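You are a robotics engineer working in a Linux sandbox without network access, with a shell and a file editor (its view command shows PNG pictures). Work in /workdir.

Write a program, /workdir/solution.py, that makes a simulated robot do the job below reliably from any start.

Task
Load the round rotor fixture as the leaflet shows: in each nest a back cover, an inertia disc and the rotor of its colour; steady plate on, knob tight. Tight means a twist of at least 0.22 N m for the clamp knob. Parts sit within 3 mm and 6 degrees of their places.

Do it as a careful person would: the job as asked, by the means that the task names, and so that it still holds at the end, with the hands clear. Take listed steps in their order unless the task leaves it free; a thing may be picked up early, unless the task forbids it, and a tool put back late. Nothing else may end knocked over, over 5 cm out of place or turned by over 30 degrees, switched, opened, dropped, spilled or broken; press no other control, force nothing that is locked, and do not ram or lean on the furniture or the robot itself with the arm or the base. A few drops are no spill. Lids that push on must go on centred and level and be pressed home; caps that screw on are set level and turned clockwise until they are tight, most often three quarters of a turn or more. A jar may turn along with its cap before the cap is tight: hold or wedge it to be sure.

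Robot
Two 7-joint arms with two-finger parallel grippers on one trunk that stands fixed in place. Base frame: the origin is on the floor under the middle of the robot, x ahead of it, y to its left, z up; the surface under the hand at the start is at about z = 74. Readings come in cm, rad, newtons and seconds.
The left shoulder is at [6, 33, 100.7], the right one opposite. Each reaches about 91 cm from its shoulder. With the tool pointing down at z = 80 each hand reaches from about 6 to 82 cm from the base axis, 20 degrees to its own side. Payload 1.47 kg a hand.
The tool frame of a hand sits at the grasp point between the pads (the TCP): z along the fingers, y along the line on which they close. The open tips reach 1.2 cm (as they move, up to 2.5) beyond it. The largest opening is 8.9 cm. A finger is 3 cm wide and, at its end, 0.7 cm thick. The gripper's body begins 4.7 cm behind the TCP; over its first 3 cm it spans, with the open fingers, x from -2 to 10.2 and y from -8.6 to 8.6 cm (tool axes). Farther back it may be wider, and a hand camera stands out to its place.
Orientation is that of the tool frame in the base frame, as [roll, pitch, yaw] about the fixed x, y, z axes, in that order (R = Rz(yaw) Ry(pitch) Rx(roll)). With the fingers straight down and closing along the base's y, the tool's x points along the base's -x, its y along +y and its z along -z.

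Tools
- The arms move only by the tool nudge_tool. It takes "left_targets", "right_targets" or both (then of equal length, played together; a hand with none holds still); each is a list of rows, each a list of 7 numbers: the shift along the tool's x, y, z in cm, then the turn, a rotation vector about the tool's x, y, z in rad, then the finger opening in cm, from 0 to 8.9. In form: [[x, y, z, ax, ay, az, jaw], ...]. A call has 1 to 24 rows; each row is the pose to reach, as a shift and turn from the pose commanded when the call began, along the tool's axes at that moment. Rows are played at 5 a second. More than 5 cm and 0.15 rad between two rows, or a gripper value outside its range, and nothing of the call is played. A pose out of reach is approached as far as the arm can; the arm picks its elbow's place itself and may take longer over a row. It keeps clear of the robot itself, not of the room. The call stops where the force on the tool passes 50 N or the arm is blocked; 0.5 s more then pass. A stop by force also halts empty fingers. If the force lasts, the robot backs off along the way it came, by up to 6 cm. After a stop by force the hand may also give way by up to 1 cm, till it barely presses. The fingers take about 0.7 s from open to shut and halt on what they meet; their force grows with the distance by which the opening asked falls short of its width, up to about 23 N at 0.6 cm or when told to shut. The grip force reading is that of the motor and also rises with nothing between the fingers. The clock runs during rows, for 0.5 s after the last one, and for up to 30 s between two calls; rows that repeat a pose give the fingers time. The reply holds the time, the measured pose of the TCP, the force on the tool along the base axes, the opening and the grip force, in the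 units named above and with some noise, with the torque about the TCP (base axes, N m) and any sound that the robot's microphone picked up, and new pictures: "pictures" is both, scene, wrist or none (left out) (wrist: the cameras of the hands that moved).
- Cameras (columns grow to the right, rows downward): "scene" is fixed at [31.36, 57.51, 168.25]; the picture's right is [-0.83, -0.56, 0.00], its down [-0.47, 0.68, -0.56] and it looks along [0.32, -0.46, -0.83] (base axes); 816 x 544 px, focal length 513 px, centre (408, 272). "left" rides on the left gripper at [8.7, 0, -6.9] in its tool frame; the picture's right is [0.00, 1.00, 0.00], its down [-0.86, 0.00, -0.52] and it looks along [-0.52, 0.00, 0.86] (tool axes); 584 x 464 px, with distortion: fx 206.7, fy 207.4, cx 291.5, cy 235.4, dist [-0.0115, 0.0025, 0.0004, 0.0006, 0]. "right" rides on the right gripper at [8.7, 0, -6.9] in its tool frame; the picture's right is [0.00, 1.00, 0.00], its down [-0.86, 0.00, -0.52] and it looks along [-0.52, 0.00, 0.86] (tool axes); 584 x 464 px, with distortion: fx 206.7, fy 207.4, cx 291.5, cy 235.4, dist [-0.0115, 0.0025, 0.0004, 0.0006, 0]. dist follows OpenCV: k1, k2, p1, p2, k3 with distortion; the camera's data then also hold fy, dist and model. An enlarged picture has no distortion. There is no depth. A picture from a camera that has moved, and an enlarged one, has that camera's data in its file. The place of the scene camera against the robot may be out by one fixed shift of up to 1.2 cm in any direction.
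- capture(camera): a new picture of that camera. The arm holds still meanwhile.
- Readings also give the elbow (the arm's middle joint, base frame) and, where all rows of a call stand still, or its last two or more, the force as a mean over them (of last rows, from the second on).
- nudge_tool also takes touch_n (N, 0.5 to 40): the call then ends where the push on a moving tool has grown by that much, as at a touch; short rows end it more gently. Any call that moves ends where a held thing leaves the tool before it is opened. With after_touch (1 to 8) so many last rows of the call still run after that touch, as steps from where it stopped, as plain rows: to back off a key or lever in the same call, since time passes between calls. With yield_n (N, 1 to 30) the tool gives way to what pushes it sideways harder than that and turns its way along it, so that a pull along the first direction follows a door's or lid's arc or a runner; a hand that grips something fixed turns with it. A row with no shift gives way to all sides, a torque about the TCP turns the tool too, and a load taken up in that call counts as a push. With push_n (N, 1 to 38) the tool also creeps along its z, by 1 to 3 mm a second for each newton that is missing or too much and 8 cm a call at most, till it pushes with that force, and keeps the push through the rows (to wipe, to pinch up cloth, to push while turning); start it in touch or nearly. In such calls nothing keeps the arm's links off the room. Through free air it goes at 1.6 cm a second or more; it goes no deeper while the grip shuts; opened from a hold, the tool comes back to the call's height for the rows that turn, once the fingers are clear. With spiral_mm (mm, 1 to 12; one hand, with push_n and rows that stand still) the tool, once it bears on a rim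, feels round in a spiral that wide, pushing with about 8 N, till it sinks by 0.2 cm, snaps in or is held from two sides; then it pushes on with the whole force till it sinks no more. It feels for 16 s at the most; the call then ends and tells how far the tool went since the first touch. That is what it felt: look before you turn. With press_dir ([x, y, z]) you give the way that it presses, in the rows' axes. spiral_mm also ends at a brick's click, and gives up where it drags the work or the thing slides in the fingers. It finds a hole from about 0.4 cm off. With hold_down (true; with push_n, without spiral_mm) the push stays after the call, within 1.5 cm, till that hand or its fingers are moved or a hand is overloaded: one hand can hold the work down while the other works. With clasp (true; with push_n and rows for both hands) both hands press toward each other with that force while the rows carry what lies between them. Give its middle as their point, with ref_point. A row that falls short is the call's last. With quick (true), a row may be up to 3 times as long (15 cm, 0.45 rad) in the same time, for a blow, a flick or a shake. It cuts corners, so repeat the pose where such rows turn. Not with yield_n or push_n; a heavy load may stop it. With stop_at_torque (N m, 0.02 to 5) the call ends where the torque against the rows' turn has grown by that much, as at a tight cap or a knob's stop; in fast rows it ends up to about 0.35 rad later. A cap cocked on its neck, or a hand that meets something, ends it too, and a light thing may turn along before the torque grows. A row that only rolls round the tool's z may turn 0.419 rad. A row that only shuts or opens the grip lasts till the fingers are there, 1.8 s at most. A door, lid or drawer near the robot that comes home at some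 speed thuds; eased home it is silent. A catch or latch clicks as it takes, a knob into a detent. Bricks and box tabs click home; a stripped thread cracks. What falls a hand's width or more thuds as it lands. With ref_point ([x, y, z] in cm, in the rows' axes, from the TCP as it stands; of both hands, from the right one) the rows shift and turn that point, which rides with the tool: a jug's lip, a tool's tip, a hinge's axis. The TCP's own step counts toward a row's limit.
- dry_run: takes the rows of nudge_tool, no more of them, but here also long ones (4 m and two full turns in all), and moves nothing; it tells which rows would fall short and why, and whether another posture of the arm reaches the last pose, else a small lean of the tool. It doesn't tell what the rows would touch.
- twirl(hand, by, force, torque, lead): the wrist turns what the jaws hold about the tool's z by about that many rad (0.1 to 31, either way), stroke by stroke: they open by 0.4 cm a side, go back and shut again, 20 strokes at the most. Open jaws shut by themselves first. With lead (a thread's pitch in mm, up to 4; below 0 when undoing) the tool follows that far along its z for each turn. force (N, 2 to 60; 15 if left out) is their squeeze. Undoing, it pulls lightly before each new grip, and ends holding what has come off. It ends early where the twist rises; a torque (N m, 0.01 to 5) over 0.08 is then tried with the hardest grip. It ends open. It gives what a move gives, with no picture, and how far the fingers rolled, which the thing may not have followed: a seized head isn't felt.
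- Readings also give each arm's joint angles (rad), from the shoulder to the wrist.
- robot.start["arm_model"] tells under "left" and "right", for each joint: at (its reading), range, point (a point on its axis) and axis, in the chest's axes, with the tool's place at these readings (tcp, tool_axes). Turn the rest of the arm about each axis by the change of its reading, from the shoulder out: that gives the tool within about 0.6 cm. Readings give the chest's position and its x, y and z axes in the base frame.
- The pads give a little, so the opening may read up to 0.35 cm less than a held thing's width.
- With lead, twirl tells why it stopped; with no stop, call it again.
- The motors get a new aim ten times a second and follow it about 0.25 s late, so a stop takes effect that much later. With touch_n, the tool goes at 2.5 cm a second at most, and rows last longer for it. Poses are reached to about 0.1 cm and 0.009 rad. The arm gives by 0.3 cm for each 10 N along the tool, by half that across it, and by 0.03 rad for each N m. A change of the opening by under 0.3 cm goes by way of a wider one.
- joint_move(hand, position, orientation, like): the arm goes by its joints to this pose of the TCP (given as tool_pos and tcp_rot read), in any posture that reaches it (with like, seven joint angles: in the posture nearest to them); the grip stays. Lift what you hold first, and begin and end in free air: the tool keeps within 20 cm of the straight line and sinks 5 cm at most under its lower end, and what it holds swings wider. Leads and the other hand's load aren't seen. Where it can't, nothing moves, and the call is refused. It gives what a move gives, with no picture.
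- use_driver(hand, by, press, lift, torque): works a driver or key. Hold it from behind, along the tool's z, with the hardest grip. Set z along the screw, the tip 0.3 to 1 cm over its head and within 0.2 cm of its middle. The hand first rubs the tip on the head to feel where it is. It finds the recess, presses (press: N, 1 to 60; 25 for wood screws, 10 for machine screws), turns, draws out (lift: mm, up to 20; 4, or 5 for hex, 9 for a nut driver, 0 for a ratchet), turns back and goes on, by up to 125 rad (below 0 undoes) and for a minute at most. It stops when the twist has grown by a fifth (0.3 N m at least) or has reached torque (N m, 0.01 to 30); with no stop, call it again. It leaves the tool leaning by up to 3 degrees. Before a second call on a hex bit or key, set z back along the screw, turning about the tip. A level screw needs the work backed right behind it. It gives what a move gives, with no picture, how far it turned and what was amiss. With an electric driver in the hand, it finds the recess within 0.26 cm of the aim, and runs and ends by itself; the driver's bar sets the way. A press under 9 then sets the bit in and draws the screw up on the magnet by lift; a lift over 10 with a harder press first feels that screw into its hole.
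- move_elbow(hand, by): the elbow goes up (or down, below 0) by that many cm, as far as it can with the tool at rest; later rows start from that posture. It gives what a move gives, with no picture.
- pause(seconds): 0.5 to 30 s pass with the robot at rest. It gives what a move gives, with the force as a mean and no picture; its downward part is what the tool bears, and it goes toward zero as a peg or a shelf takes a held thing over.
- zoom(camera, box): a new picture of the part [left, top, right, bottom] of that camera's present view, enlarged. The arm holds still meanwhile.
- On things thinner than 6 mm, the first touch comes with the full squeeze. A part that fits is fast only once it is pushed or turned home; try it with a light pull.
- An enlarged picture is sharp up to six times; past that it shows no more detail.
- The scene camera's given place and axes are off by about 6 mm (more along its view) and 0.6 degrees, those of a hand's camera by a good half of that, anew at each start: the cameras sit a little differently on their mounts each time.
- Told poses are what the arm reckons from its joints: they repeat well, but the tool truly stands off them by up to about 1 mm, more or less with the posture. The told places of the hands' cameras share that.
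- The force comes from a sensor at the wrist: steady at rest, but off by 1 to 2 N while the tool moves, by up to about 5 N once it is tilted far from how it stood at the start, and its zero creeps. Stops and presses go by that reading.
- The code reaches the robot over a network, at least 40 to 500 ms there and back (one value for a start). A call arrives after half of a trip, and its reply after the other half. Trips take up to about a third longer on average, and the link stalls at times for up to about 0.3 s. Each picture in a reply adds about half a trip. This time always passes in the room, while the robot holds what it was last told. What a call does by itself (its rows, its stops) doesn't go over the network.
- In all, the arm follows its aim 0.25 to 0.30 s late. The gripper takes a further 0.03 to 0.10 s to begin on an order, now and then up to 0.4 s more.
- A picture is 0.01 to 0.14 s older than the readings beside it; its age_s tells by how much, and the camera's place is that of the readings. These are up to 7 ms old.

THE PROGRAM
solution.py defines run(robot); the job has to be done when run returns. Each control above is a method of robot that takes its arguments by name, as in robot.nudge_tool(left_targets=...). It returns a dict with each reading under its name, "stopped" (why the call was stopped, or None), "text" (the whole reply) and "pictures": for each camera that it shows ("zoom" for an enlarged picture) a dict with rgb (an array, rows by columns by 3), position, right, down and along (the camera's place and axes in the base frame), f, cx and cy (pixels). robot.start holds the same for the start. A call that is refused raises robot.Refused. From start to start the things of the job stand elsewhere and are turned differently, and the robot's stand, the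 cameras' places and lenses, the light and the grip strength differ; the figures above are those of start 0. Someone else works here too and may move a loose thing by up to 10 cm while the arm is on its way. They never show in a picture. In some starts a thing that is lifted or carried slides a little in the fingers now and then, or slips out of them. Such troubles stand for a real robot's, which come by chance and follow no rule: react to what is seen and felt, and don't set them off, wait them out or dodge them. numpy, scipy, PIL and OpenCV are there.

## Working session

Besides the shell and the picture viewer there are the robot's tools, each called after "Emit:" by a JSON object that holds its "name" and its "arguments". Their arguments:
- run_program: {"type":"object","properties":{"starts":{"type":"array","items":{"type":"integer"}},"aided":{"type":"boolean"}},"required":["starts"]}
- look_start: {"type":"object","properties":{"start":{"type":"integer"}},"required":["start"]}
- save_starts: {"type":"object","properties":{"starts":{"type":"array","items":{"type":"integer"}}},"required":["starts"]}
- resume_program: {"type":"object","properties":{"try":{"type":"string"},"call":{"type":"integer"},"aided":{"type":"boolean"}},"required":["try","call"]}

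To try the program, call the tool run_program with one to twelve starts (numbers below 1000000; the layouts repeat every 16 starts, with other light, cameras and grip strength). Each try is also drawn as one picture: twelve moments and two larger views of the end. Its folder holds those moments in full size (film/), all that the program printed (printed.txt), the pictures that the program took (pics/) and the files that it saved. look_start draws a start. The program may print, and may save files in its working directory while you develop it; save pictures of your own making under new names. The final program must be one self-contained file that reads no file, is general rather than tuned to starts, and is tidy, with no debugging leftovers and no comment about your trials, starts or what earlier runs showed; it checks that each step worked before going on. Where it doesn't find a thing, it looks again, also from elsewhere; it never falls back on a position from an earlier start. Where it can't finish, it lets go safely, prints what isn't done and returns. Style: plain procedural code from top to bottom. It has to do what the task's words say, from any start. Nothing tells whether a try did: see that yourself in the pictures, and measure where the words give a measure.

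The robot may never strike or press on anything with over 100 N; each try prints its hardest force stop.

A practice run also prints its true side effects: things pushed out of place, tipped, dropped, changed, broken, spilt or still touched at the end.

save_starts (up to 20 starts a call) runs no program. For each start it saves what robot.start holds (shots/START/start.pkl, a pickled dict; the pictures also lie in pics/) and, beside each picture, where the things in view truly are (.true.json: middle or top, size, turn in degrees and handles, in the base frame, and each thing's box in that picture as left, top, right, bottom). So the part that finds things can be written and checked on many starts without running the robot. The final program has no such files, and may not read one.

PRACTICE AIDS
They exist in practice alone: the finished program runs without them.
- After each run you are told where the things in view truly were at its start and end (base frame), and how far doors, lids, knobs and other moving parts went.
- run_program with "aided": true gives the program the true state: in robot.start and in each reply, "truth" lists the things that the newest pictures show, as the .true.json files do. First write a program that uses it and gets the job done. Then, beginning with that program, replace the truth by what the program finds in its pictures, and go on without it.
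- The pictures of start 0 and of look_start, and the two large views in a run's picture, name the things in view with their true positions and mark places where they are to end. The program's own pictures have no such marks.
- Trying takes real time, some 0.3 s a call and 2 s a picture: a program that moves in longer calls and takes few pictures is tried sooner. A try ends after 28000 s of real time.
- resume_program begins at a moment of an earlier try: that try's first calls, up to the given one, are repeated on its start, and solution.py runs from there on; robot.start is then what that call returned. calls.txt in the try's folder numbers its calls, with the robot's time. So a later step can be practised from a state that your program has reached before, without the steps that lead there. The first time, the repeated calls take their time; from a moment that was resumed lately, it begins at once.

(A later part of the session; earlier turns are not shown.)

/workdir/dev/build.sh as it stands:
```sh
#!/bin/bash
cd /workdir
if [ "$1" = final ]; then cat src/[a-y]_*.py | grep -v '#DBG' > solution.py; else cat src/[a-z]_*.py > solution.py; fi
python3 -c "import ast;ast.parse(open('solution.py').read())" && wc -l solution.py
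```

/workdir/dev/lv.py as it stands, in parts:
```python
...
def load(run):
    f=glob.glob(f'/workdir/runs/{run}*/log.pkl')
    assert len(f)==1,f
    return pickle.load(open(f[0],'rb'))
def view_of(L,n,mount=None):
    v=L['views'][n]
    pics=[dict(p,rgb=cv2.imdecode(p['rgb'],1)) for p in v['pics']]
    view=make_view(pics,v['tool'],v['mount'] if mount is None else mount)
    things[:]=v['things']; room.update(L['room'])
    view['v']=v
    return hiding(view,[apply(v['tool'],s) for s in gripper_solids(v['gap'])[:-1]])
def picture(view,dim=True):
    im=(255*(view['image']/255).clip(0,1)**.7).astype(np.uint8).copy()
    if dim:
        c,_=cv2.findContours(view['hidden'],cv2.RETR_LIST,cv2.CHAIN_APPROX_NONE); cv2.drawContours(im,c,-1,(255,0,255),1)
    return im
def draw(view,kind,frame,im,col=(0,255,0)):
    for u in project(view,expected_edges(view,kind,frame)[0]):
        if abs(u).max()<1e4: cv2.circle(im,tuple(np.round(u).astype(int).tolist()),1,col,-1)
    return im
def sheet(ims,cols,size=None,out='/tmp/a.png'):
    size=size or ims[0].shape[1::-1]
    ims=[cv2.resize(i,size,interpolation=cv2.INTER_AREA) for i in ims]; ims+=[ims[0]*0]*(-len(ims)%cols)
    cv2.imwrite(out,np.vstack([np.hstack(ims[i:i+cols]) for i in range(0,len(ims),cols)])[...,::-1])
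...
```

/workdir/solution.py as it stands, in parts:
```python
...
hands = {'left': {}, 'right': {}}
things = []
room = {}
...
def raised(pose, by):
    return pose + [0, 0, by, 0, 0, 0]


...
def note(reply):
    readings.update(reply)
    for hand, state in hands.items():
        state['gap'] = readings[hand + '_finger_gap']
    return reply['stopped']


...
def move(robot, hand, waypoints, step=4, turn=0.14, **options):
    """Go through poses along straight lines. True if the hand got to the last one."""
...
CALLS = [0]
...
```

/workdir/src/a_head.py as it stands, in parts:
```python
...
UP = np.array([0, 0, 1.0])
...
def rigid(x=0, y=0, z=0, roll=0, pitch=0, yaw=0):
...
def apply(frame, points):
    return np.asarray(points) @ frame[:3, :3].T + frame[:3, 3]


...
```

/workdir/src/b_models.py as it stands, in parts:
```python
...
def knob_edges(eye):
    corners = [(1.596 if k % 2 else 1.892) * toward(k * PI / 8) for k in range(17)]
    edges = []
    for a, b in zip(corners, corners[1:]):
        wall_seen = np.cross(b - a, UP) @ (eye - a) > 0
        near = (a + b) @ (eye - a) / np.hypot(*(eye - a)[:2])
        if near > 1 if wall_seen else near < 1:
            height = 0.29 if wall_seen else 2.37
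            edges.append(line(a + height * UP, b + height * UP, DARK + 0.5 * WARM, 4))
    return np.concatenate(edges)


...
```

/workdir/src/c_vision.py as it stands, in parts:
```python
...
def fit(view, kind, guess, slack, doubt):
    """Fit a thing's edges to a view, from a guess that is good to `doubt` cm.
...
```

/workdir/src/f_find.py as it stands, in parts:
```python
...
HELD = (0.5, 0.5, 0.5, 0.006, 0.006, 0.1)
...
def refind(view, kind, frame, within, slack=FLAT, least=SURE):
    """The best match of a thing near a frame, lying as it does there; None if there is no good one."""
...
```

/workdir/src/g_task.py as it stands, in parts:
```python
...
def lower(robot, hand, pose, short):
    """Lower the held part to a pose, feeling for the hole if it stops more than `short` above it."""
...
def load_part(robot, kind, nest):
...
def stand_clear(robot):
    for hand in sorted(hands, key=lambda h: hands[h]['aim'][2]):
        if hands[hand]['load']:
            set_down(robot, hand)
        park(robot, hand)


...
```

```bash
cd /workdir; cat src/g_task.py src/z_debug.py
```

```text
# Planning a grip

def home_frame(fixture, kind, nest):
    if kind in ('plate', 'knob'):
        return fixture @ rigid(z=POST_SHOULDER + (HEIGHT['plate'] if kind == 'knob' else 0))
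    height = {'cover': 0, 'disc': 1.3}.get(kind, 0.4)
    return fixture @ rigid(yaw=nest * 2 * PI / 3) @ rigid(NEST_RADIUS, 0, height)


def alike(kind, frame):
    """The frames in which a part looks as it does in this one."""
    period = SYMMETRY.get(kind, (PI / 12,))[0]
    return [frame @ rigid(yaw=k * period) for k in range(round(2 * PI / period))]


def grip_for(kind, tilt):
    """A part's frame in the tool's when it is gripped from above, the fingers leaning by `tilt`."""
    inset = min(INSET[kind] + 2 * np.sin(tilt), 0.9)
    yaw = {'plate': PI / 3, 'knob': PI / 8}.get(kind, 0)
    tool = rigid(*upright(0, 0, GRIP_HEIGHT[kind], yaw, tilt)) @ rigid(inset, 0, -tip_depth(WIDTH[kind]))
    return inverse(tool)


def best_pose(hand, kind, frames, grip, heights, rise):
    """Of the hand's poses that hold a part in one of some frames, the easiest: (cost, pose, frame)."""
    body = np.concatenate(gripper_solids(WIDTH[kind] + 1.2))
    best = (np.inf, None, None)
    for frame in frames:
        tool = frame @ inverse(grip)
        pose = hand_pose(hand, tool)
        spare = min(spare_reach(hand, pose), spare_reach(hand, raised(pose, rise)))
        if spare > 0:
            tight, roomy = (clearance(h, apply(tool, body)) for h in heights)
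            cost = 0.3 * (pose[5] - bearing(hand, pose)) ** 2 + 2 * (roomy < 0) + max(0, 3 - spare) / 2
            if tight > -0.15 and cost < best[0]:
                best = (cost, pose, frame)
    return best


def margins(without=None):
    heights = height_map(without)
    return widened(heights, 0.25), widened(heights, 1.25)


def approach(kind):
    """How far above its place a part is lined up."""
    return {'cover': 1.8, 'disc': 1.8, 'plate': STUD_TOP - POST_SHOULDER + 1.3, 'knob': 3.2}.get(kind, 6.8)


def grips(thing, nest, heights):
    """Each way to take a part up: (cost, hand, tool's frame, grip, whether it can go straight home)."""
    kind = thing['kind']
    ways = []
    for hand in hands:
        homes = alike(kind, home_frame(hands[hand]['fixture'], kind, nest))
        for tilt in (0, 0.18, 0.36):
            grip = grip_for(kind, tilt)
            cost, pose, _ = best_pose(hand, kind, alike(kind, thing['frame']), grip, heights, 6)
            onward = best_pose(hand, kind, homes, grip, heights, approach(kind) + 0.5)[0]
            if kind == 'knob' and tilt:
                onward = np.inf
            if pose is not None:
                cost += min(onward, 20) + 8 * tilt - 0.05 * pose[1] * SIDE[hand]
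                ways.append((cost, hand, pose, grip, onward < np.inf))
    return ways


def resting_place(hand, kind, grip, nest=None):
    """A free spot to put a part down on: one from which it can go straight home, if a nest is given."""
    heights = margins()
    taken = widened(np.where(room['top'], height_map(), 200).astype(np.float32), 2.5)
    outline = np.concatenate(solids_of(kind))
    here = hands[hand]['aim']
    spots = sorted(((x, y) for x in range(34, 70, 3) for y in range(-48, 49, 3)),
                   key=lambda spot: apart(spot, here) + apart(spot, room['fixture'][:, 3]) / 2)
    for spot in spots:
        frames = [f for f in alike(kind, rigid(*spot, room['table'])) if clearance(taken, apply(f, outline)) > -0.1]
        cost, _, frame = best_pose(hand, kind, frames, grip, heights, 6)
        if cost < 1.5 and (nest is None or any(
                way[4] and way[0] < 6 for way in grips({'kind': kind, 'frame': frame}, nest, heights))):
            return frame
    return None


# Handling a part

def nearest_alike(kind, frame, model):
    """A part's frame, turned about its axis to be like another as far as its shape allows."""
    period = SYMMETRY.get(kind, (1e-6,))[0]
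    turn = heading(inverse(frame) @ model)
    return frame @ rigid(yaw=turn - wrap(turn, period))


def holds(hand):
    load = hands[hand]['load']
    return abs(hands[hand]['gap'] - WIDTH[load['kind']]) < 0.45


def let_go(robot, hand):
    """Open the fingers a little and draw the hand up, clear of the part."""
    state = hands[hand]
    kind = state['load']['kind']
    state['load'] = None
    set_jaws(robot, hand, WIDTH[kind] + 1.2)
    lift(robot, hand, HEIGHT[kind] - GRIP_HEIGHT[kind] + 2.5)


def pick(robot, hand, thing, pose, grip):
    """Take a part up. False if it is not where it was seen or does not come along."""
    kind = thing['kind']
    state = hands[hand]
    above = HEIGHT[kind] - GRIP_HEIGHT[kind] + 2.5
    set_jaws(robot, hand, WIDTH[kind] + 1.6)
    if not travel(robot, hand, raised(pose, headroom(hand, pose, above + 1))):
        return False
    view = look(robot, hand, np.concatenate(solids_at(kind, thing['frame'])), 1.2)
    match = refind(unobstructed(view, thing['frame'][2, 3] + HEIGHT[kind], thing), kind, thing['frame'], 1)
    forget(thing)
    show(view, 'pick ' + kind, [match], thing['frame'])  #DBG
    if not match:
        return False
    pose = hand_pose(hand, nearest_alike(kind, match['frame'], rigid(*pose) @ grip) @ inverse(grip))
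    if not (move(robot, hand, [raised(pose, above - 1.5)]) and move(robot, hand, [pose], 0.5, touch_n=6)):
        lift(robot, hand, above)
        return False
    tool = rigid(*measured(hand))
    held = inverse(tool) @ nearest_alike(kind, match['frame'], tool @ grip)
    held[1, 3] = 0
    state['load'] = {'kind': kind, 'frame': held}
    set_jaws(robot, hand, 0)
    say('gripped', kind, hand, 'gap', state['gap'], 'err', (measured(hand) - pose)[:3], readings[hand + '_ft_force'])  #DBG
    if holds(hand) and lift(robot, hand, 4.5 if kind in COLOURS else 3, 1) and holds(hand):
        return True
    let_go(robot, hand)
    return False


def check_load(view, hand):
    """See how the part sits in the fingers now, where it may have slid or swung. False if it is not seen."""
    load = hands[hand]['load']
    kind = load['kind']
    pads = rigid(z=tip_depth(WIDTH[kind]) - 0.5)
    slides = np.arange(0, grip_depth(load), 0.35)
    best, score = None, 0
    for swing in (0, 0.1, -0.1, 0.22, -0.22, 0.4, -0.4):
        for slide in slides:
            frame = pads @ rigid(pitch=swing) @ inverse(pads) @ load['frame'] @ rigid(z=-slide)
            match = fit(view, kind, view['tool'] @ frame, HELD, 0.3)
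            if match['quality'] - 0.3 * abs(swing) > score:
                best, score = match, match['quality'] - 0.3 * abs(swing)
        if score > 0.7:
            break
    show(view, 'held ' + kind, [best], view['tool'] @ load['frame'])  #DBG
    if score < 0.5:
        return False
    load['frame'] = inverse(view['tool']) @ nearest_alike(kind, best['frame'], view['tool'] @ load['frame'])
    return True


def load_points(hand):
    state = hands[hand]
    return np.concatenate(solids_at(state['load']['kind'], rigid(*state['aim']) @ state['load']['frame']))


def set_down(robot, hand, nest=None):
    """Put the held part down on a free spot of the table. True if it got there."""
    state = hands[hand]
    kind = state['load']['kind']
    frame = resting_place(hand, kind, state['load']['frame'], nest)
    if kind in COLOURS:
        raise RuntimeError('rotor trouble')
    if frame is None:
        raise RuntimeError('there is no free spot to put the part on')
    pose = hand_pose(hand, frame @ inverse(state['load']['frame']))
    arrived = travel(robot, hand, raised(pose, 3)) and holds(hand)
    if arrived:
        move(robot, hand, [raised(pose, -0.5)], 0.25, touch_n=5)
        things.append({'kind': kind, 'frame': frame, 'home': False})
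    say('set down', kind, frame[:3, 3], arrived)  #DBG
    let_go(robot, hand)
    return arrived


def seen_home(view, hand, kind, nest):
    """Where the held part is to go, judged by what it goes on as the same view shows it."""
    state = hands[hand]
    fixture = state['fixture']
    carried = solids_at(kind, view['tool'] @ state['load']['frame'])
    home = home_frame(fixture, kind, nest)
    base = next((t for t in things if t['home'] and t['kind'] == ('cover' if kind == 'disc' else 'disc')
                 and apart(t['frame'][:, 3], home[:, 3]) < 1), None)
    if base:
        match = fit(unobstructed(view, base['frame'][2, 3] + HEIGHT[base['kind']] + 0.2, base, carried),
                    base['kind'], base['frame'], FLAT, 0.25)
        show(view, 'base ' + kind, [match], base['frame'])  #DBG
        home[:2, 3] = (match if match['quality'] > 0.25 else base)['frame'][:2, 3]
        return home
    match = fit(unobstructed(view, fixture[2, 3] + 0.6, None, carried), 'fixture', fixture,
                (0.05, 0.05, 0.02, 1e-3, 1e-3, 0.003), 0.2)
    show(view, 'base ' + kind, [match], fixture)  #DBG
    return home_frame(match['frame'], kind, nest) if match['quality'] > 0.2 else home


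def line_up(robot, hand, nest):
    """Bring the held part over its place. Gives the hand's pose with the part home, or None."""
    state = hands[hand]
    load = state['load']
    kind = load['kind']
    heights = margins()
    home = home_frame(state['fixture'], kind, nest)
    _, pose, home = best_pose(hand, kind, alike(kind, home), load['frame'], heights, approach(kind))
    if pose is None or not travel(robot, hand, raised(pose, approach(kind))):
        return None
    for _ in range(3):
        around = drum(4.2, 0, 0) + home[:3, 3]
        view = look(robot, hand, np.r_[load_points(hand), around], 0.6)
        if not (holds(hand) and check_load(view, hand)):
            return None
        goal = seen_home(view, hand, kind, nest)
        goal = min(alike(kind, goal), key=lambda f: abs(heading(inverse(f) @ home)))
        before = pose
        _, pose, _ = best_pose(hand, kind, [goal], load['frame'], heights, approach(kind) - 0.5)
        say('line up', kind, None if pose is None else pose - before)  #DBG
        if pose is None or not move(robot, hand, [raised(pose, approach(kind))], 1):
            return None
        if np.linalg.norm((pose - before)[:3]) < 0.4 and np.linalg.norm((pose - before)[3:]) < 0.04:
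            return pose
    return None


def press(robot, hand, force, spiral=None):
    state = hands[hand]
    options = {'spiral_mm': spiral} if spiral else {}
    down = (rigid(*state['aim'])[:3, :3].T @ -UP).tolist()
    note(robot.nudge_tool(**{hand + '_targets': [[0, 0, 0, 0, 0, 0, state['jaw']]] * 3},
                          push_n=force, press_dir=down, **options))
    state['aim'] = measured(hand)
    say('press', (readings['stopped'] or 'no stop')[:70], readings[hand + '_ft_force'])  #DBG


def lower(robot, hand, pose, short):
    """Lower the held part to a pose, feeling for the hole if it stops more than `short` above it."""
    kind = hands[hand]['load']['kind']
    for attempt in range(3):
        if attempt:
            press(robot, hand, 8, 3)
            pose = np.r_[hands[hand]['aim'][:2], pose[2:]]
        else:
            move(robot, hand, [raised(pose, approach(kind) - 0.8)], 0.5, touch_n=6)
        if holds(hand) and measured(hand)[2] > pose[2] + (short if attempt else 0):
            move(robot, hand, [raised(pose, -0.5)], 0.15, touch_n=6)
        say('lower', kind, attempt, (measured(hand) - pose)[:3], readings[hand + '_ft_force'], hands[hand]['gap'])  #DBG
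        if not holds(hand):
            return False
        if measured(hand)[2] < pose[2] + short:
            return True
    return False


def screw_on(robot, hand):
    """Turn the knob, which stands on the stud, till it is tight."""
    state = hands[hand]
    axis = state['aim'][:2].copy()
    for _ in range(10):
        stopped = note(robot.twirl(hand=hand, by=10, force=15, torque=0.32, lead=1.25))
        state['aim'], state['jaw'] = measured(hand), state['gap']
        say('twirl', stopped, readings['text'].split('chest axes')[1].split('\n')[1:], state['aim'])  #DBG
        if stopped:
            return 'torque' in stopped
        move(robot, hand, [upright(*axis, state['aim'][2], state['aim'][5])], 0.3)
    return False


def inspect(robot, hand, kind, home):
    """Look at a part that was let go in its place, and list it. True if it sits as it should."""
    view = look(robot, hand, np.concatenate(solids_at(kind, home)), 1)
    view = unobstructed(view, home[2, 3] + HEIGHT[kind] + 0.2)
    match = refind(view, kind, home, 0.4, least=0.4)
    show(view, 'placed ' + kind, [match], home)  #DBG
    seated = bool(match) and apart(match['frame'][:, 3], home[:, 3]) < 0.22
    if not seated:
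        match = max((fit(view, kind, home @ rigid(z=z), FREE, 0.3) for z in (0, 0.3, 0.6)), key=lambda m: m['quality'])
        show(view, 'astray ' + kind, [match], home)  #DBG
    if match['quality'] > 0.45:
        things.append({'kind': kind, 'frame': match['frame'], 'home': seated})
    return seated


def put_home(robot, hand, nest):
    """Fit the held part into its place. True once it is seen to sit there."""
    state = hands[hand]
    kind = state['load']['kind']
    for _ in range(3):
        pose = line_up(robot, hand, nest)
        if pose is None:
            break
        home = rigid(*pose) @ state['load']['frame']
        if lower(robot, hand, pose, 1.3 if kind == 'knob' else 0.22):
            tight = kind != 'knob' or screw_on(robot, hand)
            let_go(robot, hand)
            return inspect(robot, hand, kind, home) and tight
        lift(robot, hand, pose[2] + approach(kind) - state['aim'][2], 1)
    if holds(hand):
        set_down(robot, hand)
    else:
        let_go(robot, hand)
    return False


def load_part(robot, kind, nest):
    hand = 'left' if kind in ('cover', 'disc') else 'right'
    missing = False
    for _ in range(8):
        if missing or not loose_things(kind):
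            search(robot, kind, hand)
        known = len(loose_things(kind))
        ways = [(*way, thing) for thing in loose_things(kind) for way in grips(thing, nest, margins(thing))]
        if not ways:
            raise RuntimeError('no hand can take the part up')
        _, hand, pose, grip, direct, thing = min(ways, key=lambda way: way[0])
        checkpoint()  #DBG
        say('=== plan', kind, nest, hand, pose, 'direct', direct, 'cost %.1f' % _)  #DBG
        if pick(robot, hand, thing, pose, grip):
            if not direct:
                set_down(robot, hand, nest)
            elif put_home(robot, hand, nest):
                return
        missing = len(loose_things(kind)) < known
    raise RuntimeError('the part would not go in')


# The job

def get_ready(robot):
    note(robot.start)
    room.update(table=74.0, backdrop=0)
    for hand, state in hands.items():
        lens = robot.start['pictures'][hand]
        camera = rigid(*lens['position'])
        camera[:3, :3] = Rotation.from_matrix(np.c_[lens['right'], lens['down'], lens['along']]).as_matrix()
        state.update(aim=measured(hand), jaw=8.9, load=None, lens=lens, mount=inverse(rigid(*measured(hand))) @ camera)
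    for hand in hands:
        move(robot, hand, [lookout(hand, 0)])
    find_fixture(robot)
    for hand, state in hands.items():
        if 'overview' not in state:
            state['overview'] = overview(robot, hand)
    map_table([state['overview'] for state in hands.values()])
    for hand in ('right', 'left'):
        calibrate(robot, hand)
    room['fixture'] = hands['left']['fixture']
    room['table'] = np.mean([state['fixture'][2, 3] for state in hands.values()]) - PLATTER_HEIGHT
    map_table([state['overview'] for state in hands.values()])
    for hand, state in hands.items():
        take_stock(state['overview'], hand)


def stand_clear(robot):
    for hand in sorted(hands, key=lambda h: hands[h]['aim'][2]):
        if hands[hand]['load']:
            set_down(robot, hand)
        park(robot, hand)


def run(robot):
    steps = [(kind, nest, f'{kind} in the {colour} nest')
             for kind in ('cover', 'disc') for nest, colour in enumerate(COLOURS)]
    steps += [(colour, nest, f'{colour} rotor') for nest, colour in enumerate(COLOURS)]
    steps += [('plate', 0, 'steady plate'), ('knob', 0, 'clamp knob')]
    try:
        get_ready(robot)
        while steps:
            load_part(robot, *steps[0][:2])
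            steps.pop(0)
    except (RuntimeError, robot.Refused) as trouble:
        print(f'Stopped: {trouble}. Not done: ' + ', '.join(step[2] for step in steps) + '.')
    try:
        stand_clear(robot)
    except (RuntimeError, robot.Refused) as trouble:
        print(f'The hands are not clear: {trouble}.')
    if not steps:
        print('The fixture is loaded and the knob is tight.')


import pickle, time, traceback
np.set_printoptions(precision=3, suppress=True, linewidth=200)
VIEWS = []
TRUTH = [None]
TRACE = open('trace.txt', 'w')
def say(*a):
    print('%.0f' % readings.get('time', 0), *a, file=TRACE, flush=True)
def log_view(hand, pictures, tool):
    import copy
    pictures = [dict(p, rgb=cv2.imencode('.jpg', p['rgb'], [cv2.IMWRITE_JPEG_QUALITY, 97, cv2.IMWRITE_JPEG_SAMPLING_FACTOR, cv2.IMWRITE_JPEG_SAMPLING_FACTOR_444])[1]) for p in pictures]
    entry = dict(hand=hand, pics=pictures, tool=tool, mount=hands[hand]['mount'], gap=hands[hand]['gap'], load=copy.deepcopy(hands[hand]['load']),
                 things=copy.deepcopy(things), time=readings['time'], fixture=room.get('fixture'), table=room['table'], shows=[], n=len(VIEWS), truth=TRUTH[0])
    VIEWS.append(entry)
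    return entry
def show(view, tag, matches, guess):
    for m in matches:
        view['log']['shows'].append((tag, m and m['kind'], m and m['frame'], guess, m and m['quality']))
        if m is None:
            say('  #%d' % view['log']['n'], tag, 'NOT FOUND'); continue
        f = nearest_alike(m['kind'], m['frame'], guess); d = inverse(guess) @ f
        err = ''
        if view['log']['truth'] and m['kind'] in HEIGHT:
            mid = apply(f, HEIGHT[m['kind']] / 2 * UP)
            word = {'cover': 'cover', 'disc': 'disc', 'knob': 'knob', 'plate': 'plate'}.get(m['kind'], m['kind'])
            c = [np.array(t['centre']) for t in view['log']['truth'] if word in t['name'] and 'centre' in t]
            if c: err = 'ERR %s' % (mid - min(c, key=lambda p: np.linalg.norm(p - mid))).round(2)
        say('  #%d' % view['log']['n'], tag, 'q %.2f' % m['quality'], 'at', f[:3, 3].round(2), 'off', d[:3, 3].round(2), Rotation.from_matrix(d[:3, :3]).as_rotvec(), err)
plain_run = run
CALLS = [0]
STATES = {}
def checkpoint():
    import copy
    STATES[CALLS[0]] = copy.deepcopy(dict(hands={h: {k: v for k, v in s.items() if k not in ('overview', 'lens')} for h, s in hands.items()}, things=things))
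    say('checkpoint', CALLS[0])
class Spy:
    def __init__(self, robot): self.r = robot
    def __getattr__(self, name):
        f = getattr(self.r, name)
        if name in ('start', 'Refused'): return f
        def g(**k):
            CALLS[0] += 1
            reply = f(**k)
            if name == 'zoom': TRUTH[0] = reply.get('truth')
            return reply
        return g
def run(robot):
    try:
        plain_run(Spy(robot))
    except Exception:
        traceback.print_exc(); traceback.print_exc(file=TRACE)
    pickle.dump(dict(views=VIEWS, room=room, things=things, states=STATES, lens={h: s.get('lens') for h, s in hands.items()}), open('log.pkl', 'wb'))
    TRACE.close()
    T = open('trace.txt').read().split('\n')
    print(len(VIEWS), 'views;', sum('=== plan' in l for l in T), 'plans;', sum('press' in l for l in T), 'presses;', sum('STOP' in l for l in T), 'stops;', sum('NOT FOUND' in l for l in T), 'not found')
```

```bash
cd /workdir; cat dev/lv.py; cat dev/exp_reach.py; ls runs/016_start4; tail -40 runs/016_start4/trace.txt
```

```text
"""load all sources; helpers for logs"""
import pickle, glob, time, sys
for _f in sorted(glob.glob('/workdir/src/[a-y]_*.py')): exec(open(_f).read())
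np.set_printoptions(precision=3,suppress=True,linewidth=170)
def say(*a): print(*a)
def show(*a): pass
def checkpoint(): pass
readings['chest position']=np.array([0,0,100.7])
def load(run):
    f=glob.glob(f'/workdir/runs/{run}*/log.pkl')
    assert len(f)==1,f
    return pickle.load(open(f[0],'rb'))
def view_of(L,n,mount=None):
    v=L['views'][n]
    pics=[dict(p,rgb=cv2.imdecode(p['rgb'],1)) for p in v['pics']]
    view=make_view(pics,v['tool'],v['mount'] if mount is None else mount)
    things[:]=v['things']; room.update(L['room'])
    view['v']=v
    return hiding(view,[apply(v['tool'],s) for s in gripper_solids(v['gap'])[:-1]])
def picture(view,dim=True):
    im=(255*(view['image']/255).clip(0,1)**.7).astype(np.uint8).copy()
    if dim:
        c,_=cv2.findContours(view['hidden'],cv2.RETR_LIST,cv2.CHAIN_APPROX_NONE); cv2.drawContours(im,c,-1,(255,0,255),1)
    return im
def draw(view,kind,frame,im,col=(0,255,0)):
    for u in project(view,expected_edges(view,kind,frame)[0]):
        if abs(u).max()<1e4: cv2.circle(im,tuple(np.round(u).astype(int).tolist()),1,col,-1)
    return im
def sheet(ims,cols,size=None,out='/tmp/a.png'):
    size=size or ims[0].shape[1::-1]
    ims=[cv2.resize(i,size,interpolation=cv2.INTER_AREA) for i in ims]; ims+=[ims[0]*0]*(-len(ims)%cols)
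    cv2.imwrite(out,np.vstack([np.hstack(ims[i:i+cols]) for i in range(0,len(ims),cols)])[...,::-1])
if __name__=='__main__':
    L=load(sys.argv[1]); ims=[]
    for n in map(int,sys.argv[2:]):
        view=view_of(L,n); im=picture(view)
        for tag,kind,frame,guess,q in view['v']['shows']:
            if frame is None: draw(view,tag.split()[1],guess,im,(255,0,0))
            else: draw(view,kind,frame,im)
        cv2.putText(im,'#%d '%n+' '.join('%s %.2f'%(s[0],s[4] or 0) for s in view['v']['shows']),(4,16),0,.5,(255,255,0),1)
        ims.append(im)
    sheet(ims,min(len(ims),3 if len(ims)>4 else 2),None if len(ims)==1 else (584,462) if len(ims)<=4 else (500,396))

def plain_run(robot):
    note(robot.start)
    for hand, state in hands.items():
        state.update(aim=measured(hand), jaw=8.9, load=None)
    for hand in hands:
        move(robot, hand, [upright(34, 44 * SIDE[hand], 106, 0)])
    rng = np.random.default_rng(int(abs(robot.start['left_tool_pos'][0] * 1000)))
    out = []
    while len(out) < 330:
        hand = ('left', 'right')[len(out) % 2]
        p = np.array([rng.uniform(30, 80), SIDE[hand] * rng.uniform(-18, 60), rng.choice([77, 77, 86, 93])])
        pose = upright(*p, bearing(hand, p) + rng.uniform(-3, 3), rng.choice([-1, 1]) * rng.uniform(0.3, 1.15))
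        if spare_reach(hand, np.r_[pose[:5], pose[5]]) < -5: continue
        aim = hands[hand]['aim']
        way = list(np.linspace(aim, np.r_[pose[:2], 96, pose[3:]], 9)[1:]) + [pose]
        rows = [np.r_[s[:3, 3], Rotation.from_matrix(s[:3, :3]).as_rotvec(), 8.9].tolist() for s in [inverse(rigid(*aim)) @ rigid(*w) for w in way]]
        try: r = robot.dry_run(**{hand + '_targets': rows})
        except robot.Refused as e: r = {'text': 'REFUSED ' + str(e)}
        out.append((hand, pose, {k: v for k, v in r.items() if k != 'pictures'}))
    pickle.dump((out, robot.start['arm_model']), open('reach.pkl', 'wb'))
    room['table'] = 74
calls.txt
film
film.png
log.pkl
pics
printed.txt
solution.py
trace.txt
425   #38 held plate q 0.71 at [58.51  0.54 91.77] off [-0.01  0.   -0.04] [ 0.001  0.002 -0.001] ERR [0.81 1.44 0.07]
425   #38 base plate q 0.39 at [58.48  0.55 76.65] off [-0.01  0.    0.  ] [-0. -0.  0.] 
425 line up plate [-0.012  0.001  0.04  -0.002  0.     0.001]
436 lower plate 0 [-0.018  0.029 -0.001] [1.0, 0.9, 0.0] 3.4
441   #39 placed plate q 0.59 at [58.48  0.57 86.83] off [ 0.01  0.02 -0.02] [-0.     0.     0.004] ERR [0.78 1.47 0.03]
441 checkpoint 227
441 === plan knob 0 right [ 54.165 -42.51   77.108   3.142  -0.     -0.518] direct True cost -2.1
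443 go right [ 54.165 -42.51   82.508   3.142  -0.     -0.518] via [58.  1. 94.] [ 54. -43.  94.]
448   #40 pick knob q 0.71 at [ 54.24 -42.57  74.11] off [ 0.03 -0.09 -0.01] [ 0.     0.    -0.002] ERR [0.04 0.03 0.11]
454 gripped knob right gap 3.49 err [-0.071  0.016 -0.038] [1.1, 0.4, -0.1]
455 go right [58.435  0.522 95.182  3.14   0.004  0.392] via [ 54. -43.  97.] [58.  1. 97.]
464   #41 held knob q 0.83 at [57.94  0.24 91.7 ] off [-0.61 -0.25 -0.59] [ 0.001 -0.001 -0.   ] ERR [-0.57 -0.26 -0.5 ]
464   #41 base knob q 0.14 at [58.5   0.54 76.65] off [ 0.01 -0.01 -0.  ] [-0. -0. -0.] 
464 line up knob [0.618 0.247 0.585 0.    0.001 0.   ]
467   #42 held knob q 0.83 at [58.47  0.49 92.24] off [-0. -0. -0.] [ 0.    -0.001  0.   ] ERR [-0.63 -0.22 -0.46]
467   #42 base knob q 0.14 at [58.49  0.54 76.65] off [ 0.   -0.01 -0.  ] [-0. -0. -0.] 
467 line up knob [ 0.007  0.003  0.     0.     0.001 -0.   ]
473 lower knob 0 [0.04  0.028 1.073] [0.7, 0.2, 0.1] 3.49
494 twirl the grip shut on nothing ['heard: thud, thud', 'fingers rolled: 2.443', 'strokes: 2', 'stopped: the grip shut on nothing'] [58.97   0.93  93.26   3.145  0.007  1.084]
498   #43 placed knob NOT FOUND
498   #43 astray knob q 0.23 at [58.42  0.73 89.23] off [-0.07  0.19  0.18] [ 0.033  0.007 -0.01 ] ERR [-44.17 -39.91  14.63]
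498 go right [ 49.    -32.    118.      3.142   0.     -1.571] via [ 59.   1. 108.] [ 49. -32. 118.]
506   seen right holder [ 69.888 -28.116  74.116] 92 q 0.90
506 go left [ 49.     32.    118.      3.142   0.      1.571] via [ 34.  44. 118.] [ 49.  32. 118.]
520 go right [ 42.    -14.    116.      3.142   0.     -2.2  ] via [ 49. -32. 118.] [ 42. -14. 118.]
532   seen right holder [ 69.796 -28.078  74.117] 92 q 1.00
532 go right [ 34.    -44.    106.      3.142   0.      0.   ] via [ 42. -14. 116.] [ 34. -44. 116.]
549 go left [ 42.     14.    116.      3.142   0.      2.2  ] via [ 49.  32. 118.] [ 42.  14. 118.]
552 go left [ 34.     44.    106.      3.142   0.      0.   ] via [ 42.  14. 116.] [ 34.  44. 116.]
568 go right [ 52.    -12.    114.      3.142   0.      1.571] via [ 34. -44. 114.] [ 52. -12. 114.]
574   seen right holder [ 69.961 -28.019  74.118] 92 q 1.00
574 go right [ 34.    -44.    106.      3.142   0.      0.   ] via [ 52. -12. 114.] [ 34. -44. 114.]
589 go left [ 52.     12.    114.      3.142   0.     -1.571] via [ 34.  44. 114.] [ 52.  12. 114.]
594 go left [ 34.     44.    106.      3.142   0.      0.   ] via [ 52.  12. 114.] [ 34.  44. 114.]
609 go right [ 55.    -20.    105.      3.142  -0.5    -0.5  ] via [ 34. -44. 106.] [ 55. -20. 106.]
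613   seen right holder [ 69.931 -28.073  74.121] 92 q 1.00
613 go right [ 34.    -44.    106.      3.142   0.      0.   ] via [ 55. -20. 106.] [ 34. -44. 106.]
630 go left [ 55.     20.    105.      3.142  -0.5     0.5  ] via [ 34.  44. 106.] [ 55.  20. 106.]
635 go left [ 34.     44.    106.      3.142   0.      0.   ] via [ 55.  20. 106.] [ 34.  44. 106.]
652 go right [ 34.    -44.    106.      3.142   0.      0.   ] via [ 34. -44. 106.] [ 34. -44. 106.]
```

View /workdir/start0/pics/000_scene.png

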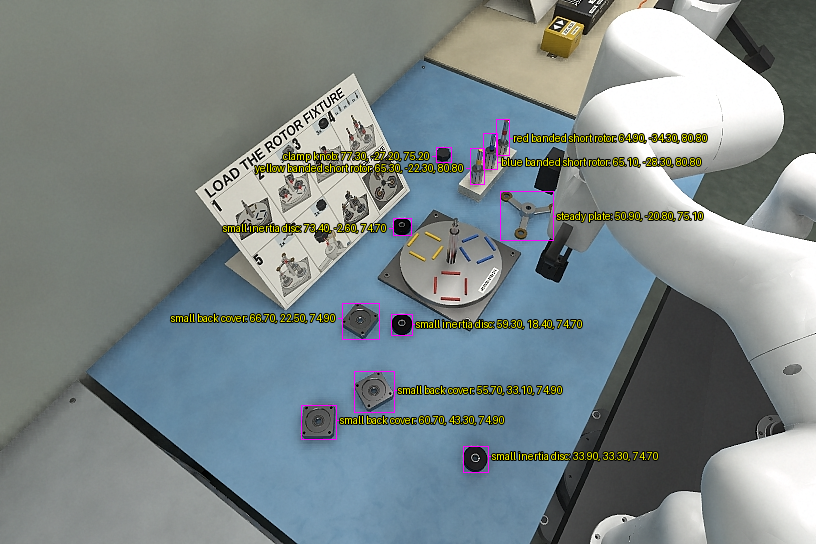

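```bash
cd /workdir; sed -i 's/height = 0.29 if wall_seen else 2.37/height = 0.72 if wall_seen else 2.37/' src/b_models.py
cat > /tmp/k.py <<'E'
__name__='x'
exec(open('/workdir/dev/lv.py').read())
ims=[]
for run in ['016_start4','016_start5','016_start6','016_start7','016_start8','016_start9','016_start10']:
    L=load(run)
    for v in L['views']:
        for tag,kind,frame,guess,q in v['shows']:
            if tag in('held knob','pick knob') and frame is not None:
                view=view_of(L,v['n'])
                tr=[t for t in v['truth'] or [] if 'knob' in t['name']]
                if not tr: continue
                c=np.array(tr[0]['centre'])
                g=guess.copy()
                if tag=='held knob':
                    if v['load'] is None: continue
                    m=fit(view,'knob',guess,HELD,0.3)
                    g2=rigid(*(c-apply(guess,1.2*UP)))@guess
                    m=fit(view,'knob',g2,HELD,0.3)
                else: m=refind(view,'knob',guess,1,least=0.3)
                if m is None: print(run,v['n'],tag,'none'); continue
                print(run,v['n'],tag,'q %.2f'%m['quality'],(apply(m['frame'],1.2*UP)-c).round(2))
                if len(ims)<6 and run in('016_start4','016_start5'): ims.append(draw(view,'knob',m['frame'],picture(view)))
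sheet(ims,3,(584,462))
E
python3 /tmp/k.py
```

```text
016_start4 40 pick knob q 1.00 [0.02 0.05 0.08]
016_start4 41 held knob q 1.00 [ 0.   -0.02 -0.03]
016_start4 42 held knob q 1.00 [-0.06  0.03  0.01]
016_start5 42 pick knob q 0.95 [ 0.06 -0.05  0.01]
016_start5 43 held knob q 1.00 [0.14 0.1  0.01]
016_start5 44 held knob q 1.00 [ 0.08  0.02 -0.06]
016_start6 41 pick knob q 0.95 [ 0.07 -0.07 -0.01]
016_start6 42 held knob q 1.00 [ 0.09  0.03 -0.07]
016_start6 43 held knob q 1.00 [0.1  0.03 0.04]
016_start7 41 pick knob q 1.00 [ 0.03  0.02 -0.  ]
016_start7 42 held knob q 1.00 [ 0.11  0.03 -0.04]
016_start7 43 held knob q 1.00 [ 0.09  0.03 -0.06]
016_start8 44 pick knob q 0.96 [ 0.03 -0.06  0.05]
016_start8 45 held knob q 1.00 [ 0.04 -0.04 -0.09]
016_start8 46 held knob q 1.00 [ 0.03 -0.06 -0.06]
016_start10 41 pick knob q 0.95 [0.01 0.02 0.03]
016_start10 42 held knob q 1.00 [ 0.04  0.01 -0.01]
016_start10 43 held knob q 1.00 [0.09 0.01 0.03]
```

View /tmp/a.png

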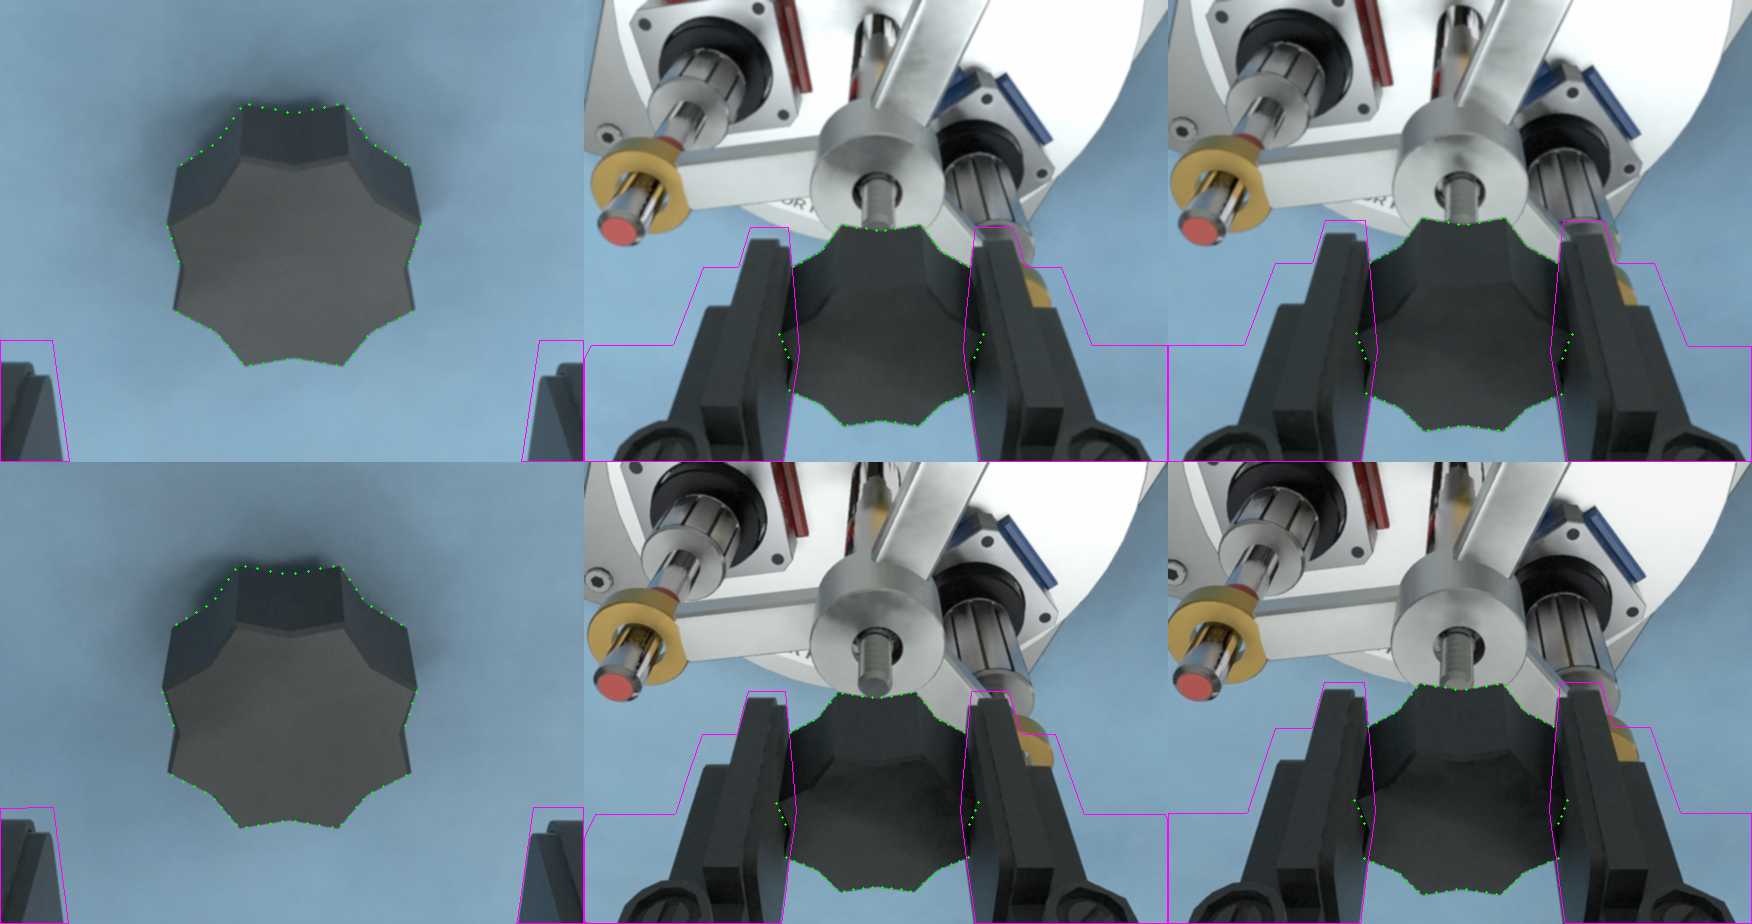

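```bash
cd /workdir; python3 - <<'E'
import re
p='src/g_task.py'; s=open(p).read()
s=s.replace("lower(robot, hand, pose, 1.3 if kind == 'knob' else 0.22)","lower(robot, hand, pose, 1.1 if kind == 'knob' else 0.22)")
s=s.replace("move(robot, hand, [raised(pose, -0.5)], 0.15, touch_n=6)","move(robot, hand, [raised(pose, -1)], 0.15, touch_n=6)")
open(p,'w').write(s)
E
cat > dev/resume.py <<'E'

def restore(robot, run, call):
    import copy
    L = pickle.load(open('/workdir/runs/%s/log.pkl' % run, 'rb'))
    note(robot.start)
    room.update(L['room'])
    S = L['states'][call]
    for h in hands:
        hands[h].update(S['hands'][h]); hands[h]['lens'] = L['lens'][h]
    things[:] = S['things']
    CALLS[0] = call
E
cat > /tmp/e.py <<'E'
def plain_run(robot):
    restore(robot, '016_start4', 227)
    load_part(robot, 'knob', 0)
    stand_clear(robot)
E
dev/build.sh; cat dev/resume.py /tmp/e.py >> solution.py; sed -n 225,230p runs/016_start4/calls.txt | cut -c1-200
```

```text
1210 solution.py
225 439.2 s nudge_tool
226 440.6 s pause
227 440.9 s zoom
228 442.7 s nudge_tool
229 446.8 s nudge_tool
230 448.1 s pause
```

Emit:
{"name": "resume_program", "arguments": {"try": "016_start4", "call": 227, "aided": true}}

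```text
start 4: the program ran to its end; ended at 655 s after 28 calls; force stops 0; side effects: none; picture: runs/018_start4/film.png
truly, at the start (base frame, cm): small back cover middle [52.2, 18.3, 74.9], turned -62.0 degrees; small inertia disc middle [64.2, 17.7, 74.7], turned -61.0 degrees; red banded short rotor middle [70.2, -34.1, 80.8], turned -88.0 degrees; small back cover middle [68.3, 27.1, 74.9], turned -148.0 degrees; small inertia disc middle [71.9, 18.1, 74.7], turned -59.0 degrees; yellow banded short rotor middle [69.7, -22.1, 80.8], turned -88.0 degrees; small back cover middle [51.7, 43.1, 74.9], turned 128.0 degrees; small inertia disc middle [54.4, 32.9, 74.7], turned -17.0 degrees; blue banded short rotor middle [70.0, -28.1, 80.8], turned -88.0 degrees; steady plate middle [34.4, -25.7, 75.1], turned 127.0 degrees; clamp knob middle [54.2, -42.6, 75.2], turned 173.0 degrees
truly, at the end (base frame, cm): small back cover middle [55.2, -5.2, 77.5], turned -120.0 degrees; small inertia disc middle [55.3, -5.3, 78.6], turned -137.0 degrees; red banded short rotor middle [55.3, 6.2, 83.2], turned -27.0 degrees; small back cover middle [55.2, 6.2, 77.5], turned -60.0 degrees; small inertia disc middle [55.3, 6.2, 78.6], turned 39.0 degrees; yellow banded short rotor middle [65.2, 0.5, 83.2], turned -61.0 degrees; small back cover middle [65.2, 0.5, 77.5], turned 90.0 degrees; small inertia disc middle [65.2, 0.5, 78.6], turned -42.0 degrees; blue banded short rotor middle [55.3, -5.2, 83.2], turned -54.0 degrees; steady plate middle [57.7, -0.9, 87.9], turned 150.0 degrees; clamp knob middle [58.5, 0.5, 90.2], turned -157.0 degrees
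3 views; 1 plans; 0 presses; 0 stops; 0 not found
```

```bash
cd /workdir; cat runs/018_start4/trace.txt; cat runs/018_start4/printed.txt
```

```text
441 checkpoint 227
441 === plan knob 0 right [ 54.165 -42.51   77.108   3.142  -0.     -0.518] direct True cost -2.1
443 go right [ 54.165 -42.51   82.508   3.142  -0.     -0.518] via [58.  1. 94.] [ 54. -43.  94.]
448   #0 pick knob q 0.98 at [ 54.27 -42.57  74.07] off [ 0.05 -0.11 -0.05] [ 0.     0.    -0.002] ERR [0.07 0.03 0.07]
454 gripped knob right gap 3.49 err [-0.041  0.036 -0.031] [1.2, 0.4, -0.3]
455 go right [58.435  0.529 95.188  3.138 -0.     0.394] via [ 54. -43.  97.] [58.  1. 97.]
465   #1 held knob q 1.00 at [58.54  0.45 92.21] off [-0.07 -0.01 -0.09] [-0.001  0.001 -0.   ] ERR [-0.06 -0.04  0.01]
465   #1 base knob q 0.14 at [58.49  0.56 76.65] off [0.   0.01 0.  ] [0. 0. 0.] 
465 line up knob [ 0.065  0.007  0.088  0.    -0.001  0.   ]
472 lower knob 0 [-0.01   0.014  0.704] [0.9, 0.4, 0.2] 3.49
513 twirl None ['fingers rolled: 10.001', 'strokes: 5'] [58.51   0.56  92.66   3.124 -0.003 -0.187]
555 twirl None ['fingers rolled: 10.001', 'strokes: 5'] [58.54   0.56  92.56   3.128 -0.004 -0.754]
596 twirl None ['fingers rolled: 10.001', 'strokes: 5'] [58.55   0.52  92.33   3.138 -0.01  -1.333]
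644 twirl the twist at the wrist rose to the torque asked for ['fingers rolled: 7.976', 'strokes: 5', 'stopped: the twist at the wrist rose to the torque asked for'] [58.52   0.59  92.26   3.138  0.009  1.038]
648   #2 placed knob q 0.75 at [58.52  0.55 89.04] off [ 0.02  0.01 -0.01] [-0.     0.    -0.377] ERR [0.02 0.05 0.04]
648 go right [ 34.    -44.    106.      3.142   0.      0.   ] via [ 59.   1. 106.] [ 34. -44. 106.]
653 go left [ 34.     44.    106.      3.142   0.      0.   ] via [ 34.  44. 106.] [ 34.  44. 106.]
3 views; 1 plans; 0 presses; 0 stops; 0 not found
```

View /workdir/runs/018_start4/film.png

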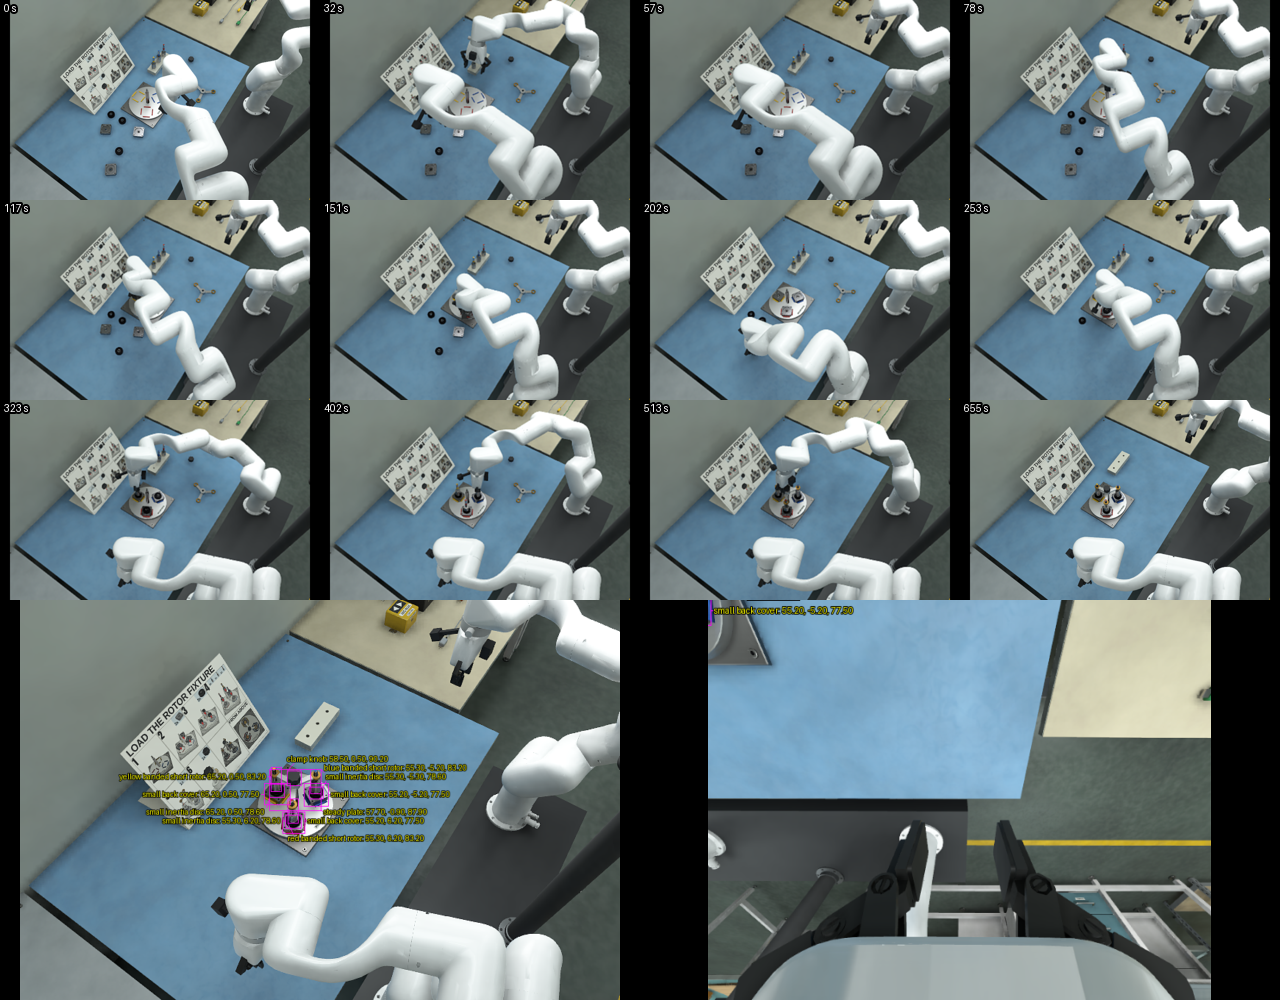

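```bash
cd /workdir; cat dev/events.py; grep -n -A14 "plan blue\|plan red\|plan yellow" runs/016_start10/trace.txt | grep -v "^--" | cut -c1-190 | grep -B7 -A6 "off \[.* -3\." | head -40; echo; grep -B8 -A8 "held.*off \[.* -3\." runs/014_start0/trace.txt | cut -c1-190 | head -40
```

```text
import sys,glob,re
for f in sorted(sum([glob.glob(f'/workdir/runs/{r}*/trace.txt') for r in sys.argv[1:]],[]),key=lambda f:(f.split('/')[3][:3],int(f.split('start')[1].split('/')[0]))):
    T=open(f).read().split('\n'); print('==',f.split('/')[3],'carries',sum('gripped' in l for l in T),'end',T[-2].split()[0])
    last=None
    for l in T:
        if 'gripped' in l: last=l.split()
        t=l.split()[0] if l else ''
        m=re.search(r'held (\w+) q ([\d.]+) at \[(.*?)\] off \[(.*?)\] \[(.*?)\]',l)
        if m:
            off=list(map(float,m[4].split())); rot=list(map(float,m[5].split()))
            if (max(map(abs,off))>.22 or max(map(abs,rot[:2]))>.03 or float(m[2])<.6): print('   slide',l[:170])
        elif 'STOP' in l: print('   ',last and last[2],last and int(t)-int(last[0]),'s after grip:',l.replace('; the commanded pose is now the measured one','')[:230])
        elif any(k in l for k in ('NOT FOUND','NO ROUTE','astray','Error','press','NOTE')): print('   ',l[:170])
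104-298   #30 placed yellow q 1.00 at [65.15 10.53 77.06] off [ 0.   -0.05 -0.  ] [-0. -0.  0.] ERR [-0.05  0.03  0.11]
105-298 checkpoint 170
106:298 === plan red 1 right [ 59.917 -25.654  85.473   3.142  -0.18    0.261] direct True cost 0.2
107-300 go right [ 59.917 -25.654  93.173   3.142  -0.18    0.261] via [65. 10. 95.] [ 60. -26.  95.]
108-304   #31 pick red q 0.95 at [ 59.96 -25.65  74.6 ] off [-0.06 -0.02  0.  ] [-0. -0. -0.] ERR [-0.04  0.05  0.05]
109-310 gripped red right gap 1.15 err [-0.105  0.021  0.005] [0.9, 0.4, 0.3]
110-311 go right [54.954 16.192 94.723  3.139 -0.18   0.527] via [ 60. -26.  95.] [48.  0. 95.] [55. 16. 95.]
111-318   #32 held red q 0.94 at [55.23 16.38 80.4 ] off [ 0.08  0.02 -3.55] [-0.    -0.003  0.   ] ERR [0.   0.05 0.15]
112-318   #32 base red q 0.38 at [55.19 16.24 77.85] off [ 0.09 -0.    0.  ] [ 0. -0. -0.] ERR [-0.01  0.04 -0.05]
113-318 line up red [ 0.035 -0.073  3.551  0.     0.003 -0.   ]
114-321   #33 held red q 0.98 at [55.23 16.24 83.9 ] off [-0.01 -0.01  0.01] [-0.     0.001 -0.   ] ERR [0.04 0.04 0.15]
115-321   #33 base red q 0.63 at [55.18 16.29 77.85] off [0.05 0.03 0.  ] [-0. -0.  0.] ERR [-0.02  0.09 -0.05]
116-321 line up red [-0.019  0.053 -0.012  0.    -0.001 -0.   ]
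117-334 lower red 0 [0.07  0.037 0.097] [0.4, 0.4, -1.3] 1.15
```

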